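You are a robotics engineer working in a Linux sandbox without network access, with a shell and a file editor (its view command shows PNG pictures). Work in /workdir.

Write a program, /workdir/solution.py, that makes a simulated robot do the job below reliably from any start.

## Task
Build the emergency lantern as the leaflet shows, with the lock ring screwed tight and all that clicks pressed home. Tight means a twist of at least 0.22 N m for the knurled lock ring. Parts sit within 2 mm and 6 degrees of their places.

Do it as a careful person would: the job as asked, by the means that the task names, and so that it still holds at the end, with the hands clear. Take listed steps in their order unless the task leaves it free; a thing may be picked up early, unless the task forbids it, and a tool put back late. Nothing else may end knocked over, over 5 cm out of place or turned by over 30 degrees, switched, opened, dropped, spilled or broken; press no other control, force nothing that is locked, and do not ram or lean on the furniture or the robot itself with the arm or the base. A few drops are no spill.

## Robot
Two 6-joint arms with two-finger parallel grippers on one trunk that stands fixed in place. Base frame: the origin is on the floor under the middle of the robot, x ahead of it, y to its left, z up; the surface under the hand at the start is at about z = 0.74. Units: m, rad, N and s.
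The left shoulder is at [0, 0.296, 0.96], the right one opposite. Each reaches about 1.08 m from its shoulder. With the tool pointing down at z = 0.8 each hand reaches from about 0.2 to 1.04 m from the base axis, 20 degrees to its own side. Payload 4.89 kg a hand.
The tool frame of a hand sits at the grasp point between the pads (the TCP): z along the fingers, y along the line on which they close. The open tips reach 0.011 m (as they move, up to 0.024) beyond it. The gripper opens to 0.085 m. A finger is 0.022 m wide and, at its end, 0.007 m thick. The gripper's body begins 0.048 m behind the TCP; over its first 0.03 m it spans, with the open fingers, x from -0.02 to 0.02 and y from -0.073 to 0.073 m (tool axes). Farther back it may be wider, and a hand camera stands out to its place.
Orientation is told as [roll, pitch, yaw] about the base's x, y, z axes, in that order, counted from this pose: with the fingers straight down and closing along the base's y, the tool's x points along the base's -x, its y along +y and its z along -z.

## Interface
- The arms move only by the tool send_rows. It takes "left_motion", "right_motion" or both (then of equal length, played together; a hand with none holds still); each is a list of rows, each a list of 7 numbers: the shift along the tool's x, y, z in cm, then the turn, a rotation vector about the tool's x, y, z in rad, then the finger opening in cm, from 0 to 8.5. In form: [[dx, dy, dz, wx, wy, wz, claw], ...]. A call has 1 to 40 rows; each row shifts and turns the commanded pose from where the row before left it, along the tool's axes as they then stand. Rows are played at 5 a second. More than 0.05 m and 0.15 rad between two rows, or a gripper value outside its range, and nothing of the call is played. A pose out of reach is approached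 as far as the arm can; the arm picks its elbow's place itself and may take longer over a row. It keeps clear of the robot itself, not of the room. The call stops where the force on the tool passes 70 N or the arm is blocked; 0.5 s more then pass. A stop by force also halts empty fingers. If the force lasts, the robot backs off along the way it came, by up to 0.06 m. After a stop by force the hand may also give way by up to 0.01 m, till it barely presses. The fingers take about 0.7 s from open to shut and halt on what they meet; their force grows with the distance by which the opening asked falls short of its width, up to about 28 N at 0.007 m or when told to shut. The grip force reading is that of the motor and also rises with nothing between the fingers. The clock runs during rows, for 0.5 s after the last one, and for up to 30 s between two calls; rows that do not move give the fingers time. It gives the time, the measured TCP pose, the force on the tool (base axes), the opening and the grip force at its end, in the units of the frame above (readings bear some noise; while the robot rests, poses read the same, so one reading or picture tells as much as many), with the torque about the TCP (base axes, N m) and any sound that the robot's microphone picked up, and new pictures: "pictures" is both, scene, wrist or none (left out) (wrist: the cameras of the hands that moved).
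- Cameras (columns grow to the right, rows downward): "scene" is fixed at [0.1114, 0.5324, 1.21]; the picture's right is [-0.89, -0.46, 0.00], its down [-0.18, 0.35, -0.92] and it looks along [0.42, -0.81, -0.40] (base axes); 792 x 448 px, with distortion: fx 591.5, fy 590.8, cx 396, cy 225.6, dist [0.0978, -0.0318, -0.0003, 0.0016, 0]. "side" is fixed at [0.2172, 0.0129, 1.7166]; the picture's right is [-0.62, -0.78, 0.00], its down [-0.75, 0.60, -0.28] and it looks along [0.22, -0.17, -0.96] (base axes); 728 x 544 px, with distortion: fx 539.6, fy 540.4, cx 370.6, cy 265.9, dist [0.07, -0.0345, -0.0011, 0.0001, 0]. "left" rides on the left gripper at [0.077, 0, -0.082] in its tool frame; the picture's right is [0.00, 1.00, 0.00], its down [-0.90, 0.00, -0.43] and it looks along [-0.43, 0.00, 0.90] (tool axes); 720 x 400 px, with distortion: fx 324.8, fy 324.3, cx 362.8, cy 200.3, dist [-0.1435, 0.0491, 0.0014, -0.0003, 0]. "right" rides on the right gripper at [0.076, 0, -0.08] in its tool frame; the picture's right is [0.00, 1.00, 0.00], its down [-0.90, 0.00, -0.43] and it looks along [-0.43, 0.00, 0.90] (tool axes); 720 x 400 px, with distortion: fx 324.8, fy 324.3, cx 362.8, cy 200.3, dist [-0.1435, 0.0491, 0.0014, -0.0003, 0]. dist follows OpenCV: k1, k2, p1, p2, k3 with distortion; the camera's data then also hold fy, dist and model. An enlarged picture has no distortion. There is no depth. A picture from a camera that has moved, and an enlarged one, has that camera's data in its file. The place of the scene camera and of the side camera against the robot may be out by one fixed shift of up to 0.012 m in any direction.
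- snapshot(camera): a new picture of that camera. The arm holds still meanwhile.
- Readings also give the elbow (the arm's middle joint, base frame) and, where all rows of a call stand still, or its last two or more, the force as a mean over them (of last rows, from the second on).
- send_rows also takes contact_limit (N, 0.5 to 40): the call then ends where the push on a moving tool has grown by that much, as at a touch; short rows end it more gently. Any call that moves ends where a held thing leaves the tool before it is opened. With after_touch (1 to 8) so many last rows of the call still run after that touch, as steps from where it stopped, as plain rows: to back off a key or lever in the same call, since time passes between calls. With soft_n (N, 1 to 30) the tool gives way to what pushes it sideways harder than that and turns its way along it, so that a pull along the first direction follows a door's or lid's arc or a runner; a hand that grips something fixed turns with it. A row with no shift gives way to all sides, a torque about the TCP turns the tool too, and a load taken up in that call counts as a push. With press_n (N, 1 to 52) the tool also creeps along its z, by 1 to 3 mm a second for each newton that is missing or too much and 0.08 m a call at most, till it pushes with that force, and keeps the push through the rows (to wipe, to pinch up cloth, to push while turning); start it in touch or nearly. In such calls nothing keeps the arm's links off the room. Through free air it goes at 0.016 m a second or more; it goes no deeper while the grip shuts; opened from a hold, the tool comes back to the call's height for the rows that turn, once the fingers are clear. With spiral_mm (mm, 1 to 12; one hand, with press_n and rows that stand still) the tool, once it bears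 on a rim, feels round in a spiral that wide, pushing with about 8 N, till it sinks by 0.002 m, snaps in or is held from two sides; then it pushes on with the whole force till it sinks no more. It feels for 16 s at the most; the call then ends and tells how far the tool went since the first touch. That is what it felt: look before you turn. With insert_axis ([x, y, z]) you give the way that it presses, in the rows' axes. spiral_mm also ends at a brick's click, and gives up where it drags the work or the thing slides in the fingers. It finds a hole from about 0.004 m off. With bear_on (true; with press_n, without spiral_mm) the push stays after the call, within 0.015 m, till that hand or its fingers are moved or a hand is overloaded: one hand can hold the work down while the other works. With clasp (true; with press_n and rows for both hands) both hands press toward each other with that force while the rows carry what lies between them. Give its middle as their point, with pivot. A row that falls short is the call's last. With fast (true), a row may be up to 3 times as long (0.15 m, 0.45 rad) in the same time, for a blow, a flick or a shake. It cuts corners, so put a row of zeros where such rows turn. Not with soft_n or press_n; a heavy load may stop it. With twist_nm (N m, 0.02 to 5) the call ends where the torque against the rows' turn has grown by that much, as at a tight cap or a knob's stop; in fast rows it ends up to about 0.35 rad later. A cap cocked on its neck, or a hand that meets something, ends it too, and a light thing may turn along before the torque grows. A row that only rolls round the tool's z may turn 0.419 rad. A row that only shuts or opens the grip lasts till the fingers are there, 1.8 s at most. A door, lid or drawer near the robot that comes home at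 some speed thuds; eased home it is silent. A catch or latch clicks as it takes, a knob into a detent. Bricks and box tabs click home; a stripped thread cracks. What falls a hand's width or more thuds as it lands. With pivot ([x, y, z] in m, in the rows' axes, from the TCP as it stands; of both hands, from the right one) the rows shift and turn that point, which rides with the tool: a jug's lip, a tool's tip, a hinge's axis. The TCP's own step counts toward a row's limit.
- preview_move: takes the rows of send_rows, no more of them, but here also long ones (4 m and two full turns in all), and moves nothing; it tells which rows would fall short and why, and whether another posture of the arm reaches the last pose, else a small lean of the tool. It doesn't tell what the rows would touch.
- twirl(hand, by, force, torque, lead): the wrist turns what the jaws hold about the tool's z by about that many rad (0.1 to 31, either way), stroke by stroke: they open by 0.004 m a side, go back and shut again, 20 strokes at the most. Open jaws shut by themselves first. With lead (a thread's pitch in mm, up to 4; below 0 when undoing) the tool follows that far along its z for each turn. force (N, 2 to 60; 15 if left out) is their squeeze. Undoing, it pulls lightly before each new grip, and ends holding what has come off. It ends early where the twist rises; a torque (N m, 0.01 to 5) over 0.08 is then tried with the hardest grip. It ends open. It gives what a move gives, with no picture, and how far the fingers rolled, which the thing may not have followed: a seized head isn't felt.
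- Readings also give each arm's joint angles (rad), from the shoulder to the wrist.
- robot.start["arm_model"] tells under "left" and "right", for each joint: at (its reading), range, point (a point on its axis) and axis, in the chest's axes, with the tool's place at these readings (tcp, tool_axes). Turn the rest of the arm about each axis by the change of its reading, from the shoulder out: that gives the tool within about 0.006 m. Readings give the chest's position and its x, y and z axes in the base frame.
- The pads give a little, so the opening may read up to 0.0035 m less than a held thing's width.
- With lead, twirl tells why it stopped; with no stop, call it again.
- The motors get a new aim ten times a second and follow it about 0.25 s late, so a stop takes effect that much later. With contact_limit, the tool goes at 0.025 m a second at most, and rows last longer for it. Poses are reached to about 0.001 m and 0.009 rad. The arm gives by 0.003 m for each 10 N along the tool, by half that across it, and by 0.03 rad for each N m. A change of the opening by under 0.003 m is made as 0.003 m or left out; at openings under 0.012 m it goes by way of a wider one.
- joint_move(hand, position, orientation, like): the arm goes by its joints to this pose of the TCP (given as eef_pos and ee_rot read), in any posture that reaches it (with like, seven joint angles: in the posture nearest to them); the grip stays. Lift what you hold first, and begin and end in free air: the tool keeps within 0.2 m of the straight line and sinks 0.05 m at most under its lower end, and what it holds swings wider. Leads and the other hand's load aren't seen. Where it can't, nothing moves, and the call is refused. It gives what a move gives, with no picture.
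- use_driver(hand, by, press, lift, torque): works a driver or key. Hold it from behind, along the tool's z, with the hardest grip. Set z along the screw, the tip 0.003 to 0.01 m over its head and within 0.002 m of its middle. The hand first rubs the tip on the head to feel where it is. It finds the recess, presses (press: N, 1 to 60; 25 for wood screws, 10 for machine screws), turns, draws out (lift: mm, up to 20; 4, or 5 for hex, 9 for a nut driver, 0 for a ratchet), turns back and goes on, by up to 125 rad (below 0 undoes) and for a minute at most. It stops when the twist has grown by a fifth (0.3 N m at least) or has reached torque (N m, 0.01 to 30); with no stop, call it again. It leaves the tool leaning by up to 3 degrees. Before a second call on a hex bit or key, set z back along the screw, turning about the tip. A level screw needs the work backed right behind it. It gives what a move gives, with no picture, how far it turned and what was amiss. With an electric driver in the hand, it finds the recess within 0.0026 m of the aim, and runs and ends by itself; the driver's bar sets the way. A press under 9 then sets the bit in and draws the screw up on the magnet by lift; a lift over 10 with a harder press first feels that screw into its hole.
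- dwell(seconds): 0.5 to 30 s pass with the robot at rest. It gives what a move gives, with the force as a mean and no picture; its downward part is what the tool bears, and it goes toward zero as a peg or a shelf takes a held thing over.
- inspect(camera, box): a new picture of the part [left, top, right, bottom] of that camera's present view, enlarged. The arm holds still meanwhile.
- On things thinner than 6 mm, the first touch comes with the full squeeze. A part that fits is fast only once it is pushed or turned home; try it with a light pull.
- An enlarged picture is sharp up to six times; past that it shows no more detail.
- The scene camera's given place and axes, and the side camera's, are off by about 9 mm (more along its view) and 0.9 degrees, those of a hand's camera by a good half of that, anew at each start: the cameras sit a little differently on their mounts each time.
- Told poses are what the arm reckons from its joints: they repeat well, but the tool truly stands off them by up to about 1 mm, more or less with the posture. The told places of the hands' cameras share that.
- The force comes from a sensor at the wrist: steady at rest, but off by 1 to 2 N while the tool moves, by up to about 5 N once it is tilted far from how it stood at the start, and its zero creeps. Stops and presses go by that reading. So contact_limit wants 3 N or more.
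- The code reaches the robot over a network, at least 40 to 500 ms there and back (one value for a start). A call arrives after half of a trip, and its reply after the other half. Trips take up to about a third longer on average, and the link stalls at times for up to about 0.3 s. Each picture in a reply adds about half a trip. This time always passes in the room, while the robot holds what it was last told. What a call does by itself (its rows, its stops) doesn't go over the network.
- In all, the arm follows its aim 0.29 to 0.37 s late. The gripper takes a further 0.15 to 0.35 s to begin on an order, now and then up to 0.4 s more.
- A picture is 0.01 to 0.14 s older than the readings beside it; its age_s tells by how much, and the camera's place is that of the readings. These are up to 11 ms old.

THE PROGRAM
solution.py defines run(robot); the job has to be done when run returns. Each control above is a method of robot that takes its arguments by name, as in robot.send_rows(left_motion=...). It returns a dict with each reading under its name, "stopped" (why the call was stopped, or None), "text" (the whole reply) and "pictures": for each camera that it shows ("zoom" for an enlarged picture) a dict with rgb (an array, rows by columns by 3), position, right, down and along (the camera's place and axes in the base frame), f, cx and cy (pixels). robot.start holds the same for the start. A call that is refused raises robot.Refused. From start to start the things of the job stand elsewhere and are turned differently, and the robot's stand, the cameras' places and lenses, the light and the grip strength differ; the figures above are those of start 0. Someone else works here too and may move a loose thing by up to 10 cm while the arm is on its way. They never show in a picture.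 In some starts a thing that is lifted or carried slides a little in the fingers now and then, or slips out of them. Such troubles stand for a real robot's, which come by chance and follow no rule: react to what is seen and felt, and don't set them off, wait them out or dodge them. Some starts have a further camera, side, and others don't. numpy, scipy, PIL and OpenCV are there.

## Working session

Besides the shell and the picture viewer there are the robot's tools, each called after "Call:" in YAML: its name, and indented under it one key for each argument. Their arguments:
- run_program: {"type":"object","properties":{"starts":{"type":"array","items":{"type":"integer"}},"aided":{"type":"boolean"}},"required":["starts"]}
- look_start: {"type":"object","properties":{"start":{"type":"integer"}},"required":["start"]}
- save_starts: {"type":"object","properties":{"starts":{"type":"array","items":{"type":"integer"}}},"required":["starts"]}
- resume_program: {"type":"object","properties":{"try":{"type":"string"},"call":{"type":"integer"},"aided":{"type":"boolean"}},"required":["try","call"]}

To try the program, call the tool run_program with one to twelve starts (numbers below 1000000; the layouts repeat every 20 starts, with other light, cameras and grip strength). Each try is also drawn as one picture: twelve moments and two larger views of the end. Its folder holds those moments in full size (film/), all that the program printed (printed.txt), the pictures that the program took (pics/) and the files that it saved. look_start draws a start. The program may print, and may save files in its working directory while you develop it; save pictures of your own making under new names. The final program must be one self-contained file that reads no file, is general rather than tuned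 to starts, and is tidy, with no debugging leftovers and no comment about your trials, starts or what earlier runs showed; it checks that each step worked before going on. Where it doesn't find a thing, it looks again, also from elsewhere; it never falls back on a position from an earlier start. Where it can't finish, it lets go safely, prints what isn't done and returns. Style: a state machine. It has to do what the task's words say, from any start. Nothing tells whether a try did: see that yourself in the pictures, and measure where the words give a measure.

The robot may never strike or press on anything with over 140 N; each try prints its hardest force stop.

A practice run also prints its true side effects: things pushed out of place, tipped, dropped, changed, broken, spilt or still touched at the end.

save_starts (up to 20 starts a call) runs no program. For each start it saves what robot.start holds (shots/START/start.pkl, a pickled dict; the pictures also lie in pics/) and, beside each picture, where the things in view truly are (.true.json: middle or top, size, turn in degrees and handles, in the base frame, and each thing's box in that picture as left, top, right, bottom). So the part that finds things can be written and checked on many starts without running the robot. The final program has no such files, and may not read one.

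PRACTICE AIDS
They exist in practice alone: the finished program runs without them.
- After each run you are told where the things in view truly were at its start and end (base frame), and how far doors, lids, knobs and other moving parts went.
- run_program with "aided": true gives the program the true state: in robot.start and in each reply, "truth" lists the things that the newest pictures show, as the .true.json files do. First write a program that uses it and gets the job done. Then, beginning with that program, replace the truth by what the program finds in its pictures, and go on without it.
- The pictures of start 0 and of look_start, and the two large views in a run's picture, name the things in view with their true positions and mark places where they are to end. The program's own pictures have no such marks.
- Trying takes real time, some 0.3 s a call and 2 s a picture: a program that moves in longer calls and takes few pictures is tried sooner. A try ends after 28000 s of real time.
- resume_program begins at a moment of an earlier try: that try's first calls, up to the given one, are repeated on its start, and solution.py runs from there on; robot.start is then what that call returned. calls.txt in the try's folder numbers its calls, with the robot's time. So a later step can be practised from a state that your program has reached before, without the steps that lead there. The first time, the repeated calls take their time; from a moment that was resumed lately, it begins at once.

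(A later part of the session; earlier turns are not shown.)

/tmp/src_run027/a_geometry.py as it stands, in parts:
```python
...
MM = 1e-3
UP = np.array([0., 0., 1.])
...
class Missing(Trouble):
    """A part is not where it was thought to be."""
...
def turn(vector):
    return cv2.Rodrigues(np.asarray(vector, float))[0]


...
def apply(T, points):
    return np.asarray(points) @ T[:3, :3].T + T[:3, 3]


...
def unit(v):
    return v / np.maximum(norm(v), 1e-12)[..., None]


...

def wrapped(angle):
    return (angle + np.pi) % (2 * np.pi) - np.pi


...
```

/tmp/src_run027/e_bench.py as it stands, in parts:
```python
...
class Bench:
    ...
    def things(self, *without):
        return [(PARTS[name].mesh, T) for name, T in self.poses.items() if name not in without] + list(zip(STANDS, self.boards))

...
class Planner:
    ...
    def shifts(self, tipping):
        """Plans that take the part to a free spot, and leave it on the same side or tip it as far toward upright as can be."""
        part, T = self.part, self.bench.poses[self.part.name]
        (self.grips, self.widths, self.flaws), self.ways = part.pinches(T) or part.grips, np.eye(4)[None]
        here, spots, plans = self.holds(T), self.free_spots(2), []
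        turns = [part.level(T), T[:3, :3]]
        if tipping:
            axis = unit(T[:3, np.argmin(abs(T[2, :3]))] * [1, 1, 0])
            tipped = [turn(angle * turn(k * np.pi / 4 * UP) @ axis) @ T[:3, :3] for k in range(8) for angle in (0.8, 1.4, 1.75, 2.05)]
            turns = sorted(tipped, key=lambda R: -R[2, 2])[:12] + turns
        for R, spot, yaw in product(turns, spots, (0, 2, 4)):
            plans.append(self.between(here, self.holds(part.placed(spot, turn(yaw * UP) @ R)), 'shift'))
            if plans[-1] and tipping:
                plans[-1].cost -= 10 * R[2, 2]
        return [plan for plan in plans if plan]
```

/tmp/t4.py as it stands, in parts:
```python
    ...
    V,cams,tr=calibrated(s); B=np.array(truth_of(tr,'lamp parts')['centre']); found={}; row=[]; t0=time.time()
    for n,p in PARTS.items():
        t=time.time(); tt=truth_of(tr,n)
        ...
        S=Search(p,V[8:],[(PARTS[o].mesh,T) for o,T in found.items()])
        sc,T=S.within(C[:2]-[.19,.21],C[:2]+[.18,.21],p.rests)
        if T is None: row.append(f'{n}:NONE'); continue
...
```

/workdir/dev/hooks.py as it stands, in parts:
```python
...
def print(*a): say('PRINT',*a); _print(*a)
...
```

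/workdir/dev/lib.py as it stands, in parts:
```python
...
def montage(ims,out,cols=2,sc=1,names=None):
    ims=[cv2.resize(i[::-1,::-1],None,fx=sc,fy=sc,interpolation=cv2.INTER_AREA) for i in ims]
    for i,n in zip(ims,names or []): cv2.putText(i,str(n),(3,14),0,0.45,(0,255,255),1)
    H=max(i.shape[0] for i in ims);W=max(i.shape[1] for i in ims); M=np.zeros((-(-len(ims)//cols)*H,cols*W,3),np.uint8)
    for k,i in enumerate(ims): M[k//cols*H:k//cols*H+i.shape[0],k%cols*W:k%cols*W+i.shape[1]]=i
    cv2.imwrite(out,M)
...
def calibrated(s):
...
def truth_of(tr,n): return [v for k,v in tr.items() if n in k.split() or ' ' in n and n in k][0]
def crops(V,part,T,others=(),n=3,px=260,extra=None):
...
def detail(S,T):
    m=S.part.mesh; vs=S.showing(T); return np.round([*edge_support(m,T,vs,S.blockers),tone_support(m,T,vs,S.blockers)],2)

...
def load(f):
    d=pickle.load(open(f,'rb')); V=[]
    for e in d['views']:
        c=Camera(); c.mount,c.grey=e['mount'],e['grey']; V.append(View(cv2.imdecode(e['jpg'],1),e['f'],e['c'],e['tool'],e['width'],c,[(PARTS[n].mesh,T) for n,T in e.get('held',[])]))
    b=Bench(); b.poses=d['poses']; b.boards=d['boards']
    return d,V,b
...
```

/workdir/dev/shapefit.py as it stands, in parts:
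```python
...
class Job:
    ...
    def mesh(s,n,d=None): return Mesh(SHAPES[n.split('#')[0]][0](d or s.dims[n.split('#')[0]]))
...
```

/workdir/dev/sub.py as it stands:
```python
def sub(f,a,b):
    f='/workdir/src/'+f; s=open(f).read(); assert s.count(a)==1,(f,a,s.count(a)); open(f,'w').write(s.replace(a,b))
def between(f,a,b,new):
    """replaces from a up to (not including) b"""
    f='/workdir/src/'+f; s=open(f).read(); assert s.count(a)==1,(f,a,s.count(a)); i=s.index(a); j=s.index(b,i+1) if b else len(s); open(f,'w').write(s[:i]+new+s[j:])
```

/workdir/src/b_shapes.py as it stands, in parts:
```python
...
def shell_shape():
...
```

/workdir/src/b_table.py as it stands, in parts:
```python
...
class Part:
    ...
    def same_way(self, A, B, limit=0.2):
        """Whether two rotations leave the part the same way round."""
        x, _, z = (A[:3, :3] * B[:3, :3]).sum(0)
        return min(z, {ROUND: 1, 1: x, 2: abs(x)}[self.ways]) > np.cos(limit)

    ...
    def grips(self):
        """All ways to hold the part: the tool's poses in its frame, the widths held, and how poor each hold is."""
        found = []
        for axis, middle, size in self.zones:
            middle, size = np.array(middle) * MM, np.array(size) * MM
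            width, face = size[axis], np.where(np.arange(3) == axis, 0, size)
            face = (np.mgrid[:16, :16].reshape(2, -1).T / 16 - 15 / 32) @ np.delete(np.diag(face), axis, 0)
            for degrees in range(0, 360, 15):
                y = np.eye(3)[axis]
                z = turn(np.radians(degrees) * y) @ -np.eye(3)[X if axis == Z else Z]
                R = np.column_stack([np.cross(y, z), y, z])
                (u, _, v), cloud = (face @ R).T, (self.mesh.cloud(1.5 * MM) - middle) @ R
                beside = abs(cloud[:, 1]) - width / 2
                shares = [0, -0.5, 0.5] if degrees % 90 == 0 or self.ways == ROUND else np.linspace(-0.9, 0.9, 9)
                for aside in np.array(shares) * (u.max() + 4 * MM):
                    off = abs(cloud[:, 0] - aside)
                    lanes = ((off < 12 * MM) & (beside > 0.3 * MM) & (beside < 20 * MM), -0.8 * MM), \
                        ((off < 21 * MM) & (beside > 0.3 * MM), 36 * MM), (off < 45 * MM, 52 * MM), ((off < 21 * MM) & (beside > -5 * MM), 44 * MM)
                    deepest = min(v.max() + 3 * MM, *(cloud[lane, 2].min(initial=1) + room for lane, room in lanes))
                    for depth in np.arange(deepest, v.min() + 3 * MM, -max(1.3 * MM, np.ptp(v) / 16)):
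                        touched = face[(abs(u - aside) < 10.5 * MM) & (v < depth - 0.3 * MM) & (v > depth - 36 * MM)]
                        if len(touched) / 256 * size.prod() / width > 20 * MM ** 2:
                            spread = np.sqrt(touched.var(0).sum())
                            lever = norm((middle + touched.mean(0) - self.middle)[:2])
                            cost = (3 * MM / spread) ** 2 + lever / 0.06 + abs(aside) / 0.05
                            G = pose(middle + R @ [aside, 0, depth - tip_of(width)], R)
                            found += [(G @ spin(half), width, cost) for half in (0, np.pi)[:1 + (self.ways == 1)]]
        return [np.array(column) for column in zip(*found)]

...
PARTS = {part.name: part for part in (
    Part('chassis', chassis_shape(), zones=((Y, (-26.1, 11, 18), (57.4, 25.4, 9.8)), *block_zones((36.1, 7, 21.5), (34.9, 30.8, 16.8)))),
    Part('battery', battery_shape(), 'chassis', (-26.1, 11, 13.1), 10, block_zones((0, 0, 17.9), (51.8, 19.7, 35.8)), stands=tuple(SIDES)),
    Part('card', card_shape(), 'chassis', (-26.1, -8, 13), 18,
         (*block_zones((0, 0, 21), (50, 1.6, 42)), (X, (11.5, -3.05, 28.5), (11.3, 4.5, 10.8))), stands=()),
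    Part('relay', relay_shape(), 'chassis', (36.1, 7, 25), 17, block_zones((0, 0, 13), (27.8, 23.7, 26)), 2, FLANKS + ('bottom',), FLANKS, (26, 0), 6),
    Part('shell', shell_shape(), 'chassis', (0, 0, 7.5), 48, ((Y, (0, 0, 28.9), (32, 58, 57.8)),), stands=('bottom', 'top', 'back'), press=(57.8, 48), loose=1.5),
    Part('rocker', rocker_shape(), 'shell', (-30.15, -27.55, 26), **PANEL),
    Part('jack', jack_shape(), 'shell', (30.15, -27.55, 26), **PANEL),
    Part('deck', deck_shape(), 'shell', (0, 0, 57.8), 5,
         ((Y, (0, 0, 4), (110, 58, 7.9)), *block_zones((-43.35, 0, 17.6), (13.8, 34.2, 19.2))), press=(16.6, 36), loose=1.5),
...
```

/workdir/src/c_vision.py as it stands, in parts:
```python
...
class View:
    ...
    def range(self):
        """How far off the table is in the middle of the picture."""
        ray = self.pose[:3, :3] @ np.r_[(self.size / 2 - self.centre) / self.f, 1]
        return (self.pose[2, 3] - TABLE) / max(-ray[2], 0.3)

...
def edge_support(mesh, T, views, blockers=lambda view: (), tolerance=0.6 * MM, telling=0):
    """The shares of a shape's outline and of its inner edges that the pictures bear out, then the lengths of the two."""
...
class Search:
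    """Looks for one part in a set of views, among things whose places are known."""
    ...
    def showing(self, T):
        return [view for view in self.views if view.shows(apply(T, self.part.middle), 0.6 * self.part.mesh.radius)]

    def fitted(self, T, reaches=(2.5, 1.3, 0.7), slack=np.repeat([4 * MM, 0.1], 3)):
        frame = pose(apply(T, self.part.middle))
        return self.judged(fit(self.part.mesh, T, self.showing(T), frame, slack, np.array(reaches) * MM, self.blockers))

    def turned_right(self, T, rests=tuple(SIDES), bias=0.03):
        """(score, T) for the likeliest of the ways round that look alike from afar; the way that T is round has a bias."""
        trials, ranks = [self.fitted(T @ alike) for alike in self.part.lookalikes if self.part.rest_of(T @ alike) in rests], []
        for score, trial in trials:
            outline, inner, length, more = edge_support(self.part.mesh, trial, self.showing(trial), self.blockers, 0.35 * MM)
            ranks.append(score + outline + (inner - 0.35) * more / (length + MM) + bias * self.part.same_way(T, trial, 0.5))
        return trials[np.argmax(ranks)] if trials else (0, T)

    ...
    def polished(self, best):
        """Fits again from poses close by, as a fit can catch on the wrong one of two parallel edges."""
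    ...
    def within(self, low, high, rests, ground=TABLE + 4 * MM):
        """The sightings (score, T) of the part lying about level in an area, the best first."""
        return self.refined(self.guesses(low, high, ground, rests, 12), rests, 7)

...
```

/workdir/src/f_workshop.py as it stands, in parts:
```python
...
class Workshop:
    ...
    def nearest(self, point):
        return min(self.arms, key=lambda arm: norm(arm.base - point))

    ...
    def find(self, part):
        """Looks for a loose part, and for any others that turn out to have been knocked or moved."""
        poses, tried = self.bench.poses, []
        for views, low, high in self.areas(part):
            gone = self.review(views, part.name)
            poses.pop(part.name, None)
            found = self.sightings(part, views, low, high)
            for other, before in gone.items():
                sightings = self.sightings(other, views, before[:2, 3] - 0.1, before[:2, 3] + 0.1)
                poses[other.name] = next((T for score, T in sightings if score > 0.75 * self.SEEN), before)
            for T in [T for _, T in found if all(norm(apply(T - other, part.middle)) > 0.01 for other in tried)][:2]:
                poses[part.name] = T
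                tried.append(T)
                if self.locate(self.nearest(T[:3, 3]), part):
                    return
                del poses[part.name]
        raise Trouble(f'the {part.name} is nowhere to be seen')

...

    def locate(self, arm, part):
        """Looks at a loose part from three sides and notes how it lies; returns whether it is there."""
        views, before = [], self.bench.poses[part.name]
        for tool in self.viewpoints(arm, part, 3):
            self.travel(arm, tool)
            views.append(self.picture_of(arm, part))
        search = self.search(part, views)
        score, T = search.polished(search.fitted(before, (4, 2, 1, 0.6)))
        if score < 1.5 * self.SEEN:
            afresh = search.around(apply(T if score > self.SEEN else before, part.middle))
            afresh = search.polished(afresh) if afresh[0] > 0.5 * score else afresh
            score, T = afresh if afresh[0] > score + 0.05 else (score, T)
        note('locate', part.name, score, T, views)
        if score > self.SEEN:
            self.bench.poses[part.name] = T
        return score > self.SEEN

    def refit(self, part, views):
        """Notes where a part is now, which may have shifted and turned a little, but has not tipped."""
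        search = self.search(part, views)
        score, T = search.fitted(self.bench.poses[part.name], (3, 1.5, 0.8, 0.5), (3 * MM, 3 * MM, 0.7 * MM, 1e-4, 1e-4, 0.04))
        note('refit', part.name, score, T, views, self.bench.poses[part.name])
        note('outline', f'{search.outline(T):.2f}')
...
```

```bash
cd /workdir; cat > /tmp/e2.py <<'EOF'
exec(open('/workdir/dev/sub.py').read())
F='f_workshop.py'
sub(F,"if self.locate(self.nearest(T[:3, 3]), part):","if self.study(self.nearest(T[:3, 3]), part):")
sub(F,"    def locate(self, arm, part):","    def study(self, arm, part):")
sub(F,"        return score > self.SEEN\n\n","        return score > self.SEEN\n\n    def locate(self, arm, part):\n        if not self.study(arm, part):\n            raise Missing(part)\n\n")
EOF
python3 /tmp/e2.py; sed -i 's/C\[:2\]+\[.18,.21\],p.rests)/C[:2]+[.18,.21],p.rests)[0]/; s/for n,p in PARTS.items():/for n,p in [(n,PARTS[n]) for n in EASIEST_FIRST]:/' /tmp/t4.py; mkdir -p /tmp/found_old; cp /tmp/found1*.pkl /tmp/found_old/
(python3 /tmp/t4.py 100 101 102 103 104 105 106 107 108 109 > /tmp/o4a.txt 2>&1 &) ; timeout 560 python3 /tmp/t4.py 110 111 112 113 114 115 116 117 118 119 > /tmp/o4b.txt 2>&1; cat /tmp/o4a.txt /tmp/o4b.txt | cut -c1-330
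```

```text
100 deck:0.65 shel:0.83 hand:0.56 chas:0.66 batt:0.69 card:0.54 dome:0.70 ring:0.60 knob:0.64 fuse:0.75 diod:0.51 rela:0.57 rock:0.63 jack:0.58 refl:0.52 26s
101 deck:0.74 shel:0.76 hand:0.65 chas:0.68 batt:0.70 card:0.59 dome:0.74 ring:0.64 knob:0.75 fuse:0.86 diod:0.58(5s) rela:0.66 rock:0.54 jack:0.61 refl:0.62(4s) 31s
102 deck:0.78 shel:0.62 hand:0.64 chas:0.68 batt:0.53 card:0.45 dome:0.76 ring:0.58 knob:0.76 fuse:0.86 diod:0.63 rela:0.67 rock:0.45 jack:0.44 refl:0.66 27s
103 deck:0.70 shel:0.72 hand:0.59 chas:0.67 batt:0.63 card:0.54 dome:0.69 ring:0.61 knob:0.73 fuse:0.81 diod:0.54 rela:0.61 rock:0.60 jack:0.55 refl:0.58 27s
104 deck:0.76 shel:0.74 hand:0.62 chas:0.64 batt:0.77 card:0.60 dome:0.75 ring:0.64 knob:0.75 fuse:0.88 diod:0.73[BAD e5 t10/15 y173] rela:0.68 rock:0.54 jack:0.60 refl:0.63 27s
105 deck:0.65 shel:0.81 hand:0.61 chas:0.63[BAD e2 t4/0 y-1] batt:0.70 card:0.56 dome:0.61 ring:0.53 knob:0.65 fuse:0.68 diod:0.42[BAD e6 t7/21 y179] rela:0.63 rock:0.63 jack:0.50 refl:0.61 29s
106 deck:0.73 shel:0.76 hand:0.63 chas:0.64 batt:0.62 card:0.51 dome:0.69 ring:0.65 knob:0.68[BAD e1 t7/0 y122] fuse:0.83 diod:0.50[BAD e3 t7/16 y-145](4s) rela:0.79 rock:0.64 jack:0.46 refl:0.58(4s) 31s
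107 deck:0.64 shel:0.83 hand:0.51 chas:0.56 batt:0.58 card:0.45 dome:0.70(4s) ring:0.47 knob:0.66 fuse:0.80 diod:0.43(4s) rela:0.48 rock:0.67 jack:0.58 refl:0.54 33s
108 deck:0.66 shel:0.79 hand:0.60 chas:0.67 batt:0.68 card:0.59 dome:0.72(6s) ring:0.59 knob:0.74 fuse:0.78 diod:0.49(5s) rela:0.61 rock:0.60 jack:0.66 refl:0.56 37s
109 deck:0.63 shel:0.63 hand:0.57 chas:0.60 batt:0.62 card:0.47 dome:0.67 ring:0.60 knob:0.65 fuse:0.77 diod:0.39[BAD e4 t6/14 y-76](4s) rela:0.57 rock:0.56 jack:0.50 refl:0.63 32s
110 deck:0.66 shel:0.76 hand:0.60 chas:0.62 batt:0.73 card:0.57 dome:0.72 ring:0.60 knob:0.72 fuse:0.85 diod:0.54 rela:0.58 rock:0.64 jack:0.49 refl:0.63 30s
111 deck:0.71 shel:0.78 hand:0.62 chas:0.73 batt:0.78 card:0.62 dome:0.72 ring:0.52 knob:0.68 fuse:0.73 diod:0.57(4s) rela:0.54[BAD e1 t100/106 y-1](5s) rock:0.55 jack:0.63[BAD e1 t85/96 y-179] refl:0.59 34s
112 deck:0.68 shel:0.81 hand:0.59 chas:0.56[BAD e1 t7/0 y-0] batt:0.63 card:0.54 dome:0.70 ring:0.62 knob:0.70 fuse:0.76 diod:0.53 rela:0.53 rock:0.67 jack:0.54 refl:0.56 27s
113 deck:0.75 shel:0.80 hand:0.60 chas:0.65[BAD e2 t7/0 y0] batt:0.65 card:0.62 dome:0.73 ring:0.55 knob:0.75 fuse:0.86 diod:0.60(4s) rela:0.71 rock:0.60 jack:0.58 refl:0.59 28s
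114 deck:0.68 shel:0.74 hand:0.63 chas:0.67 batt:0.77 card:0.55 dome:0.65(4s) ring:0.58 knob:0.68 fuse:0.66 diod:0.56(5s) rela:0.60 rock:0.69 jack:0.51 refl:0.65 34s
115 deck:0.73 shel:0.81 hand:0.62 chas:0.68 batt:0.69 card:0.56 dome:0.71 ring:0.69 knob:0.75 fuse:0.85 diod:0.70[BAD e4 t12/19 y-153] rela:0.69 rock:0.62 jack:0.58[BAD e2 t4/0 y1] refl:0.64 28s
116 deck:0.74 shel:0.84 hand:0.60 chas:0.75 batt:0.78 card:0.59 dome:0.75(5s) ring:0.62 knob:0.72 fuse:0.83 diod:0.56 rela:0.67(4s) rock:0.74 jack:0.50 refl:0.61 34s
117 deck:0.68 shel:0.83 hand:0.58 chas:0.66 batt:0.79 card:0.62 dome:0.64(5s) ring:0.58 knob:0.73 fuse:0.74 diod:0.46[BAD e4 t7/18 y152](6s) rela:0.69 rock:0.49 jack:0.54 refl:0.55(4s) 41s
118 deck:0.71 shel:0.83 hand:0.62 chas:0.64 batt:0.69 card:0.61 dome:0.71 ring:0.61 knob:0.69 fuse:0.76 diod:0.43[BAD e2 t10/14 y-6](5s) rela:0.53 rock:0.57 jack:0.45 refl:0.65 33s
119 deck:0.67 shel:0.82 hand:0.61 chas:0.66 batt:0.79 card:0.47 dome:0.68 ring:0.58 knob:0.67 fuse:0.62 diod:0.36[BAD e6 t8/18 y-99](5s) rela:0.64 rock:0.43[BAD e78 t13/0 y180] jack:0.33[BAD e78 t2/14 y1] refl:0.55 29s
```

```bash
cd /workdir; cat > /tmp/t50.py <<'EOF'
exec(open('/workdir/dev/lib.py').read())
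s=119
V,cams,tr=calibrated(s); B=np.array(truth_of(tr,'lamp parts')['centre']); C=B+[0,.434,0]
old=pickle.load(open(f'/tmp/found_old/found{s}.pkl','rb')); new=pickle.load(open(f'/tmp/found{s}.pkl','rb'))
others=[(PARTS[o].mesh,T) for o,T in new.items() if o not in('rocker','jack')]
ims=[]
for n in('rocker','jack'):
    p=PARTS[n]; S=Search(p,V[8:],others); tt=truth_of(tr,n); print(n,tt['centre'],tt['tilt'],tt['yaw'])
    for sc,T in S.within(C[:2]-[.19,.21],C[:2]+[.18,.21],p.rests)[:-1]: print(f'  {sc:.2f}',((apply(T,p.mesh.middle)-tt['centre'])*1000).round(),detail(S,T))
    sc,T=S.fitted(old[n]); print('  old',f'{sc:.2f}',((apply(T,p.mesh.middle)-tt['centre'])*1000).round(),detail(S,T))
    ims+=crops(V[8:],p,T,others,n=4)
montage(ims,'/tmp/o.png',4)
EOF
python3 /tmp/t50.py
```

```text
rocker [0.511, 0.142, 0.762] 0 -90.0
  0.43 [44. 64. -3.] [0.75 0.47 0.36 0.74 0.67]
  0.42 [1. 0. 0.] [0.56 0.62 0.26 0.53 0.83]
  0.18 [237. 120.   0.] [0.52 0.46 0.14 0.27 0.39]
  0.12 [38. 49. -4.] [0.34 0.35 0.31 0.65 0.4 ]
  0.09 [36. 48. -1.] [0.28 0.26 0.34 0.72 0.34]
  0.08 [  -2. -136.   -7.] [0.44 0.25 0.51 0.82 0.16]
  0.06 [-40. -63.  -4.] [0.36 0.36 0.32 0.76 0.56]
  old 0.42 [ 1.  0. -0.] [0.55 0.63 0.26 0.53 0.83]
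jack [0.555, 0.205, 0.759] 14 89.0
  0.58 [-1.  1. -0.] [0.85 0.5  0.36 0.69 0.85]
  0.33 [-47. -62.   0.] [0.68 0.67 0.26 0.47 0.55]
  0.28 [-46. -68.   2.] [0.55 0.53 0.24 0.47 0.56]
  old 0.59 [-1.  1. -0.] [0.86 0.5  0.37 0.67 0.85]
```

View /tmp/o.png

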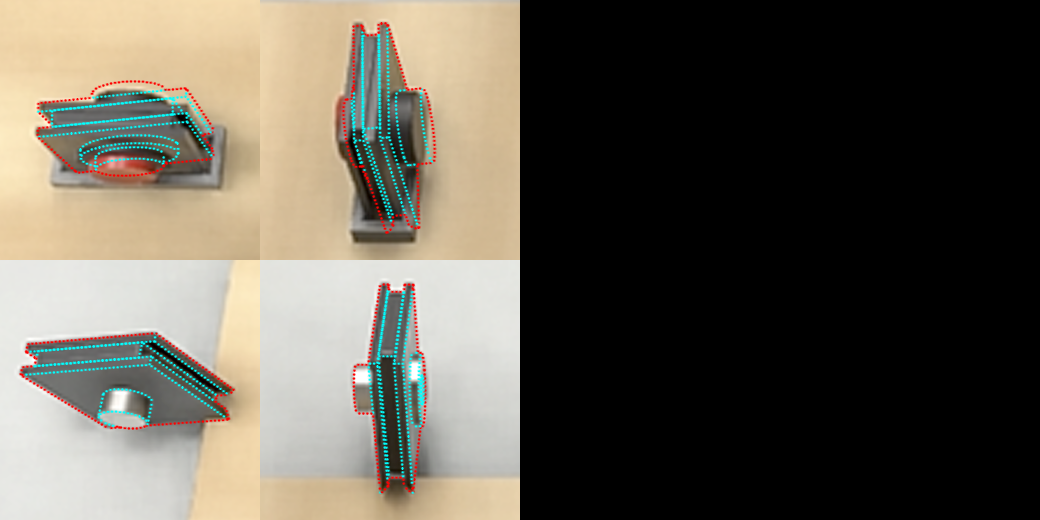

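```bash
cd /workdir; cat > /tmp/t51.py <<'EOF'
exec(open('/workdir/dev/lib.py').read())
out={'rocker':[],'jack':[]}
for n,o in(('rocker','jack'),('jack','rocker')):
  for f in sorted(glob.glob(f'/workdir/runs/02[367]_start*/v*_locate_{n}.pkl')):
    d,V,b=load(f)
    if d['T'] is None: continue
    S=Search(PARTS[n],V,b.things(n)); sc,T=S.polished(S.fitted(d['T']))
    if sc<.4: continue
    S2=Search(PARTS[o],V,b.things(n,o)); s2,T2=S2.polished(S2.turned_right(T,bias=0))
    s3,_=S.turned_right(T2,bias=0); s4,_=S2.turned_right(T,bias=0)
    out[n].append((sc,s4,s2,s3))
for n,v in out.items():
    v=np.array(v); print(n,len(v)); print(' true-twin',np.sort(v[:,0]-v[:,1])[:8],' twin polished',np.sort(v[:,2])[::-1][:8],' true(quick)-twin polished',np.sort(v[:,3]-v[:,2])[:8])
EOF
cat > /tmp/t52.py <<'EOF'
exec(open('/workdir/dev/lib.py').read())
res={}
for f in sorted(glob.glob('/workdir/runs/02[36]_start*/v*_seated_*.pkl')):
    d,V,b=load(f); P=PARTS[d['name']]
    if len(P.lookalikes)<2: continue
    S=Search(P,V,b.things(P.name)); E=d['before']; ranks=[]
    for a in P.lookalikes:
        sc,T=S.fitted(E@a,(1.5,1,.6),np.repeat([.6*MM,.01],3))
        o,i,l,m=edge_support(P.mesh,T,S.showing(T),S.blockers,.35*MM)
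        ranks.append((P.same_way(E,E@a),sc,sc+o+(i-.35)*m/(l+MM)))
    good=max(r[1:] for r in ranks if r[0]); bad=np.max([r[1:] for r in ranks if not r[0]],0)
    res.setdefault(P.name,[]).append(np.subtract(good,bad))
for n,v in res.items():
    v=np.array(v); print(n,len(PARTS[n].lookalikes),'score',np.sort(v[:,0]),'\n     rank',np.sort(v[:,1]))
EOF
(timeout 500 python3 /tmp/t51.py > /tmp/o51.txt 2>&1 &); timeout 500 python3 /tmp/t52.py; sleep 100; cat /tmp/o51.txt
```

```text
battery 4 score [-0.   -0.   -0.    0.    0.    0.    0.    0.    0.01  0.01  0.06  0.06  0.07  0.16] 
     rank [-0.01 -0.   -0.   -0.    0.    0.    0.    0.01  0.01  0.02  0.05  0.06  0.07  0.38]
card 4 score [-0.17 -0.12 -0.02 -0.01  0.03  0.06  0.08  0.14  0.15  0.15  0.16  0.16  0.19  0.42] 
     rank [-0.19 -0.18 -0.03  0.03  0.03  0.11  0.12  0.15  0.25  0.28  0.29  0.3   0.43  0.82]
relay 12 score [0.19 0.21 0.21 0.22 0.23 0.25 0.25 0.25 0.26 0.27 0.27 0.27 0.29] 
     rank [0.31 0.39 0.43 0.51 0.51 0.52 0.55 0.55 0.59 0.61 0.62 0.62 0.67]
shell 8 score [0.1  0.12 0.14 0.15 0.15 0.15 0.16 0.16 0.17 0.17 0.2  0.25 0.25] 
     rank [0.33 0.35 0.36 0.36 0.37 0.39 0.39 0.39 0.4  0.41 0.41 0.52 0.53]
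rocker 8 score [0.06 0.06 0.07 0.07 0.08 0.09 0.09 0.1  0.11 0.11 0.12 0.13 0.15] 
     rank [0.16 0.16 0.19 0.2  0.28 0.28 0.34 0.41 0.42 0.47 0.54 0.75 0.76]
jack 8 score [-0.09  0.02  0.02  0.02  0.04  0.05  0.07  0.08  0.08  0.08  0.08  0.1   0.1 ] 
     rank [-0.41  0.09  0.16  0.17  0.23  0.24  0.3   0.3   0.3   0.32  0.35  0.38  0.39]
deck 4 score [0.03 0.09 0.09 0.09 0.1  0.1  0.1  0.11 0.11 0.12 0.13 0.14] 
     rank [0.74 0.9  0.95 0.96 0.96 0.97 0.97 0.98 0.98 1.01 1.06 1.08]
diode 2 score [0.12 0.13 0.23 0.24 0.24 0.24 0.26 0.27 0.29 0.3  0.3 ] 
     rank [-0.12  0.76  0.78  0.87  1.52  1.59  1.59  1.64  1.77  1.86  2.12]
reflector 2 score [0.21 0.22 0.23 0.24 0.24 0.24 0.25 0.25 0.25 0.26 0.27] 
     rank [0.48 0.58 0.66 0.67 0.68 0.69 0.7  0.72 0.72 0.73 0.78]
dome 2 score [0.27 0.35 0.41 0.43 0.44 0.45 0.48 0.48 0.48 0.48 0.52] 
     rank [0.75 1.04 1.23 1.25 1.32 1.35 1.45 1.48 1.52 1.55 1.58]
ring 2 score [0.08 0.14 0.24 0.25 0.26 0.26 0.28 0.29 0.29 0.3  0.31] 
     rank [0.01 0.28 0.52 0.54 0.59 0.62 0.63 0.64 0.64 0.68 0.95]
fuse 2 score [0.42 0.42 0.43 0.43 0.43 0.43 0.43 0.43 0.43 0.44 0.44] 
     rank [1.01 1.01 1.01 1.02 1.02 1.03 1.03 1.03 1.05 1.07 1.07]
knob 6 score [0.14 0.14 0.14 0.15 0.16 0.16 0.16 0.16 0.16 0.17 0.17] 
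     rank [0.33 0.35 0.35 0.35 0.36 0.37 0.37 0.38 0.38 0.39 0.41]
handle 2 score [0.27 0.27 0.28 0.29 0.3  0.3  0.3  0.31 0.32 0.34 0.35] 
     rank [0.53 0.55 0.55 0.56 0.56 0.58 0.58 0.6  0.63 0.64 0.71]
```

```bash
sleep 45; cat /tmp/o51.txt; pgrep -f t51
```

```text
8258
8260
```

```bash
cd /workdir; cp /tmp/found_old/found119.pkl /tmp/found119.pkl; timeout 550 python3 /tmp/t30.py 100 | cut -c1-420; cat /tmp/o51.txt
```

```text
chassis 7s [0.0. 1.] l#0w62t0/0 r#-1w62t60/57 tilt63 | [-0. -0.8  0.6] NONE | [-0.  1.   0.3] NONE | [0.  0. -1.] r1w25t0/0
battery 13s [-0. 1.  0.] r2w52t45/45 | [-1.-0. -0.] l3w20t30/60 | [-0.-0.  1.] r*7w20t45/45 r2w20t45/45 | [0.  0. -1.] r0w20t0/0 | [1. -0.  0.] r2w20t45/45 | [0. -1. -0.] l*5w52t0/0 r2w52t45/45
card 7s [-0.-1.  0.] r#3w46t0/0 r#-5w52t45/35 tilt10 | [-0. 1.  0.] NONE
relay 6s [0.1. 0.] r3w28t30/60 | [1.0. 0.] r5w24t30/60 | [0.0. 1.] r*7w24t45/45 r2w24t45/45 | [0.  0. -1.] r0w24t0/0
shell 7s [-0.-1.  0.] r#0w60t0/0 r#0w60t0/0 tilt90 | [-1.-0. -0.] r*7w58t30/60 l0w58t0/0 | [1.0. 0.] r2w58t45/45 | [0.  0. -1.] l0w58t0/0 | [-0.-0.  1.] r#0w60t0/0 l#-1w60t60/57 tilt63 | [0.1. 0.] NONE
rocker 7s [-0. 0.  1.] r*11w31t45/45 r*6w31t45/45 l1w7t0/0 | [1. -0. -0.] l4w7t30/60 | [-1. 0.  0.] r4w7t30/60 | [-0.-0. -1.] l1w7t0/0 | [0.  1. -0.] r*7w31t30/60 l1w7t0/0 | [-0.-1. -0.] r*6w31t45/45 r1w7t0/0
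jack 8s [-0. 0.  1.] r*11w31t45/45 l*6w31t45/45 l1w7t0/0 | [-0.-0. -1.] r1w7t0/0 | [1. -0. -0.] l5w7t30/60 | [-1. 0.  0.] r4w7t30/60 | [-0.-1.  0.] r*9w31t1/0 l*7w31t30/60 l1w7t0/0 | [0.  1. -0.] r*7w31t30/60 r1w7t0/0
deck 3s [0.1 -0.   1. ] r#0w58t5/0 r#10w58t0/0 tilt180 | [-1. -0.   0.1] r4w58t35/60 | [1.  -0.   0.1] r3w34t35/60 | [0.  0. -1.] l0w58t0/0
diode 7s [0.50.  0.8] r*11w34t27/30 l*7w34t45/45 r2w34t0/0 | [0.30.  1. ] l*12w34t34/45 r*7w34t45/45 r2w34t0/0 | [1.0. 0.] l*8w34t32/60 r2w34t0/0 | [0.0. 1.] l*12w34t45/45 r*7w34t45/45 r2w34t0/0 | [0.  0. -1.] r2w34t0/0
reflector 2s [1.0. 0.] r3w36t45/45 | [0.  0. -1.] r0w36t0/0 | [0.0. 1.] r*8w36t45/45 r2w36t45/45
dome 3s [1.0. 0.] r2w43t48/45 | [0.  0. -1.] r0w43t0/0 | [0.0. 1.] r*8w43t60/30 r2w43t45/45
ring 2s [1.  0. -0.] r4w58t34/60 | [0.  0. -1.] l1w58t0/0 | [0.0. 1.] r*10w58t30/60 r3w58t45/45
fuse 8s [0.1. 0.] r3w9t30/60 | [1.0. 0.] r*7w29t0/0 r4w29t60/30 | [0.0. 1.] r#0w30t0/0 r#1w10t53/48 tilt80
knob 3s [1.0. 0.] l*12w18t8/0 r*9w18t30/60 r2w18t30/30 | [0.  0. -1.] r2w18t30/30 | [0.0. 1.] r*16w18t45/45 r*10w18t30/60 r2w18t30/30
handle 1s [1.  0. -0.] r2w14t45/45 | [0.  1. -0.] r3w8t29/60 | [0.0. 1.] r*10w8t30/60 r3w8t30/60 | [0.  0. -1.] r0w14t0/0
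```

```bash
cd /workdir; cat /tmp/o51.txt; for p in chassis deck shell card handle; do echo "#### $p"; grep -hE "(REST|AFTER|NOPLAN|TROUBLE|FINDFAIL) $p" runs/027_start*/log.txt | cut -c1-140 | head -24; done
```

```text
#### chassis
[552] REST chassis [0.47, -0.257, 0.768] tilt 6 yaw -96.0 [0.745, 0.791]
[519] REST chassis [0.367, -0.202, 0.755] tilt 178 yaw -131.0 [0.739, 0.772]
[551] REST chassis [0.605, -0.24, 0.755] tilt 178 yaw -130.0 [0.739, 0.772]
[557] AFTER chassis shift tilt 178
[581] REST chassis [0.605, -0.24, 0.755] tilt 178 yaw -130.0 [0.739, 0.772]
[587] AFTER chassis shift tilt 178
[611] REST chassis [0.615, -0.239, 0.755] tilt 178 yaw -130.0 [0.739, 0.772]
[617] AFTER chassis shift tilt 178
[644] REST chassis [0.589, -0.232, 0.755] tilt 0 yaw 164.0 [0.74, 0.771]
[650] AFTER chassis shift tilt 0
[114] REST chassis [0.601, -0.182, 0.759] tilt 3 yaw -85.0 [0.739, 0.778]
[251] REST chassis [0.544, -0.162, 0.755] tilt 0 yaw -34.0 [0.74, 0.771]
[560] FINDFAIL chassis the chassis is nowhere to be seen {'name': 'lantern chassis', 'centre': [0.586, -0.153, 0.759], 'size': [0.138, 0.058
[560] TROUBLE chassis Trouble('the chassis is nowhere to be seen')
[622] FINDFAIL chassis the chassis is nowhere to be seen {'name': 'lantern chassis', 'centre': [0.47, -0.25, 0.812], 'size': [0.138, 0.058, 
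[622] TROUBLE chassis Trouble('the chassis is nowhere to be seen')
[610] REST chassis [0.638, -0.263, 0.761] tilt 0 yaw 8.0 [0.746, 0.777]
[475] TROUBLE chassis Trouble('the fingers met something on the way to the chassis')
[466] FINDFAIL chassis the chassis is nowhere to be seen {'name': 'lantern chassis', 'centre': [0.64, 0.034, 0.797], 'size': [0.138, 0.058, 
[466] TROUBLE chassis Trouble('the chassis is nowhere to be seen')
#### deck
[262] REST deck [0.415, -0.186, 0.756] tilt 0 yaw -97.0 [0.74, 0.772]
[360] REST deck [0.443, -0.203, 0.759] tilt 3 yaw -60.0 [0.74, 0.779]
[490] REST deck [0.631, -0.127, 0.771] tilt 19 yaw -53.0 [0.737, 0.805]
[496] TROUBLE deck Missing('the deck is not where it was')
[65] REST deck [0.829, -0.1, 0.76] tilt 9 yaw -60.0 [0.739, 0.78]
[300] REST deck [0.704, -0.147, 0.756] tilt 0 yaw -80.0 [0.74, 0.772]
[114] REST deck [0.634, -0.333, 0.759] tilt 3 yaw -98.0 [0.74, 0.779]
[439] FINDFAIL deck the deck is nowhere to be seen {'name': 'lantern deck', 'centre': [0.502, -0.165, 0.763], 'size': [0.138, 0.058, 0.032],
[439] TROUBLE deck Trouble('the deck is nowhere to be seen')
[671] FINDFAIL deck the deck is nowhere to be seen {'name': 'lantern deck', 'centre': [0.659, -0.199, 0.774], 'size': [0.138, 0.058, 0.032],
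[671] TROUBLE deck Trouble('the deck is nowhere to be seen')
[59] REST deck [0.726, -0.16, 0.759] tilt 3 yaw -50.0 [0.74, 0.779]
[548] REST deck [0.818, -0.049, 0.762] tilt 5 yaw -129.0 [0.742, 0.783]
[220] FINDFAIL deck the deck is nowhere to be seen {'name': 'lantern deck', 'centre': [0.585, -0.214, 0.775], 'size': [0.138, 0.058, 0.032],
[220] TROUBLE deck Trouble('the deck is nowhere to be seen')
#### shell
[77] TROUBLE shell Trouble('the fingers did not close on the shell')
[133] TROUBLE shell Trouble('the fingers did not close on the shell')
[252] TROUBLE shell Trouble('the fingers did not close on the shell')
[83] TROUBLE shell Trouble('the fingers did not close on the shell')
[270] TROUBLE shell Trouble('the fingers did not close on the shell')
[240] REST shell [0.511, -0.173, 0.771] tilt 4 yaw 95.0 [0.74, 0.802]
[563] REST shell [0.488, -0.27, 0.775] tilt 14 yaw -63.0 [0.74, 0.81]
[546] TROUBLE shell Trouble('the fingers did not close on the shell')
[675] FINDFAIL shell the shell is nowhere to be seen {'name': 'slotted lantern shell', 'centre': [0.7, -0.129, 0.79], 'size': [0.138, 0.058,
[675] TROUBLE shell Trouble('the shell is nowhere to be seen')
[323] TROUBLE shell Trouble('the fingers did not close on the shell')
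#### card
[196] REST card [0.563, -0.082, 0.749] tilt 90 yaw -177.0 [0.746, 0.752]
[212] REST card [0.642, -0.032, 0.749] tilt 90 yaw -176.0 [0.746, 0.752]
[332] REST card [0.621, -0.109, 0.743] tilt 90 yaw -141.0 [0.74, 0.746]
[146] REST card [0.461, -0.144, 0.743] tilt 90 yaw -128.0 [0.74, 0.746]
[516] TROUBLE card Trouble('the fingers met something on the way to the card')
[181] REST card [0.601, -0.247, 0.749] tilt 90 yaw -103.0 [0.746, 0.752]
[174] REST card [0.497, -0.169, 0.743] tilt 90 yaw -95.0 [0.74, 0.746]
[59] REST card [0.783, -0.053, 0.743] tilt 90 yaw 27.0 [0.74, 0.746]
#### handle
[415] FINDFAIL handle the handle is nowhere to be seen {'name': 'lantern handle', 'centre': [0.313, 0.357, 0.007], 'size': [0.13, 0.014, 0.0
[415] TROUBLE handle Trouble('the handle is nowhere to be seen')
[529] FINDFAIL handle the handle is nowhere to be seen {'name': 'lantern handle', 'centre': [0.563, -0.065, 0.761], 'size': [0.13, 0.014, 0.
[529] TROUBLE handle Trouble('the handle is nowhere to be seen')
[163] FINDFAIL handle the handle is nowhere to be seen {'name': 'lantern handle', 'centre': [0.621, -0.026, 0.794], 'size': [0.13, 0.014, 0.
[163] TROUBLE handle Trouble('the handle is nowhere to be seen')
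[148] REST handle [0.438, 0.121, 0.792] tilt 175 yaw 127.0 [0.739, 0.845]
[313] REST handle [0.732, -0.058, 0.792] tilt 3 yaw -60.0 [0.74, 0.843]
[393] FINDFAIL handle the handle is nowhere to be seen {'name': 'lantern handle', 'centre': [0.168, -0.176, 0.045], 'size': [0.13, 0.014, 0.
[393] TROUBLE handle Trouble('the handle is nowhere to be seen')
[356] REST handle [0.819, -0.35, 0.748] tilt 90 yaw 157.0 [0.739, 0.756]
[362] TROUBLE handle Missing('the handle is not where it was')
[86] FINDFAIL handle the handle is nowhere to be seen {'name': 'lantern handle', 'centre': [0.518, -0.084, 0.782], 'size': [0.13, 0.014, 0.0
[86] TROUBLE handle Trouble('the handle is nowhere to be seen')
[289] FINDFAIL handle the handle is nowhere to be seen {'name': 'lantern handle', 'centre': [0.568, -0.164, 0.803], 'size': [0.13, 0.014, 0.
[289] TROUBLE handle Trouble('the handle is nowhere to be seen')
[224] FINDFAIL handle there is no free way for the arm {'name': 'lantern handle', 'centre': [0.925, -0.357, 0.829], 'size': [0.13, 0.014, 0.
[224] TROUBLE handle Trouble('there is no free way for the arm')
[129] FINDFAIL handle the handle is nowhere to be seen {'name': 'lantern handle', 'centre': [0.523, -0.149, 0.747], 'size': [0.13, 0.014, 0.
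[129] TROUBLE handle Trouble('the handle is nowhere to be seen')
```

```bash
cd /workdir; cat /tmp/o51.txt; pgrep -f t51; cat > /tmp/e3.py <<'EOF'
exec(open('/workdir/dev/sub.py').read())
F='b_table.py'
sub(F,"size.prod() / width > 20 * MM ** 2:","size.prod() / width > 11 * MM ** 2:")
sub(F,"""    Part('shell', shell_shape(), 'chassis', (0, 0, 7.5), 48, ((Y, (0, 0, 28.9), (32, 58, 57.8)),), stands=('bottom', 'top', 'back'), press=(57.8, 48), loose=1.5),
""","""    Part('shell', shell_shape(), 'chassis', (0, 0, 7.5), 48,
         ((Y, (0, 0, 28.9), (32, 58, 57.8)), *((Z, (0, y, 28.9), (32, 2.9, 57.8)) for y in (-27.5, 27.5))),
         stands=('bottom', 'left', 'right'), press=(57.8, 48), loose=1.5),
""")
sub(F,"""        found = []
        for yaw, lean in product(np.radians(range(0, 360, 10)), np.radians(np.arange(-60, 61, 7.5))):
            R = T[:3, :3].T @ turn(yaw * UP) @""","""        found, heading = [], np.arctan2(*flattest(T)[1::-1])
        for yaw, lean in product(heading + np.radians(range(0, 360, 10)), np.radians(np.arange(-60, 61, 7.5))):
            R = T[:3, :3].T @ turn(yaw * UP) @""")
sub('e_bench.py',"""            axis = unit(T[:3, np.argmin(abs(T[2, :3]))] * [1, 1, 0])
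            tipped = [turn(angle * turn(k * np.pi / 4 * UP) @ axis) @""","""            tipped = [turn(angle * turn(k * np.pi / 4 * UP) @ flattest(T)) @""")
sub('a_geometry.py',"def wrapped(angle):",'''def flattest(T):
    """The level direction of that axis of a pose which leans least."""
    return unit(T[:3, np.argmin(abs(T[2, :3]))] * [1, 1, 0])


def wrapped(angle):''')
EOF
python3 /tmp/e3.py; for s in 100 103; do timeout 250 python3 /tmp/t30.py $s chassis card shell deck | cut -c1-420; done
```

```text
8258
8260
chassis 7s [0.0. 1.] l#0w58t0/0 r#-1w58t60/57 tilt63 | [-0. -0.8  0.6] r#3w54t38/38 l#1w54t60/57 tilt74 | [-0.  1.   0.3] l#1w42t0/0 l#2w42t0/16 tilt90 | [0.  0. -1.] r1w25t0/0
card 5s [-0.-1.  0.] r#3w42t0/0 r#-6w50t52/28 tilt10 | [-0. 1.  0.] NONE
shell 4s [-0.-1.  0.] l*8w58t45/45 r2w58t60/30 | [-1.-0. -0.] l2w58t60/30 | [1.0. 0.] r2w58t60/30 | [0.  0. -1.] r0w58t0/0 | [-0.-0.  1.] l*8w58t30/60 r2w58t60/30 | [0.1. 0.] l*8w58t45/45 r2w58t60/30
deck 3s [0.1 -0.   1. ] r#0w58t0/0 r#-1w58t60/57 tilt57 | [-1. -0.   0.1] r4w58t35/60 | [1.  -0.   0.1] r3w34t50/45 | [0.  0. -1.] l0w58t0/0
chassis 7s [0.0. 1.] l#0w58t0/0 r#-1w58t60/57 tilt63 | [-0. -0.8  0.6] r#3w54t38/38 r#9w54t38/38 tilt126 | [-0.  1.   0.3] l#1w42t0/0 r#2w42t0/16 tilt90 | [0.  0. -1.] l1w25t0/0
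card 5s [-0.-1.  0.] l#2w42t0/0 r#-6w50t52/28 tilt10 | [-0. 1.  0.] NONE
shell 5s [-0.-1.  0.] r*8w58t45/45 r2w58t60/30 | [-1.-0. -0.] l2w58t60/30 | [1.0. 0.] r2w58t60/30 | [0.  0. -1.] l0w58t0/0 | [-0.-0.  1.] r*8w58t30/60 r2w58t60/30 | [0.1. 0.] r*8w58t45/45 r2w58t60/30
deck 3s [0.1 -0.   1. ] l#0w58t0/0 r#-2w58t60/57 tilt57 | [-1. -0.   0.1] r4w58t35/60 | [1.  -0.   0.1] l3w34t50/45 | [0.  0. -1.] r0w58t0/0
```

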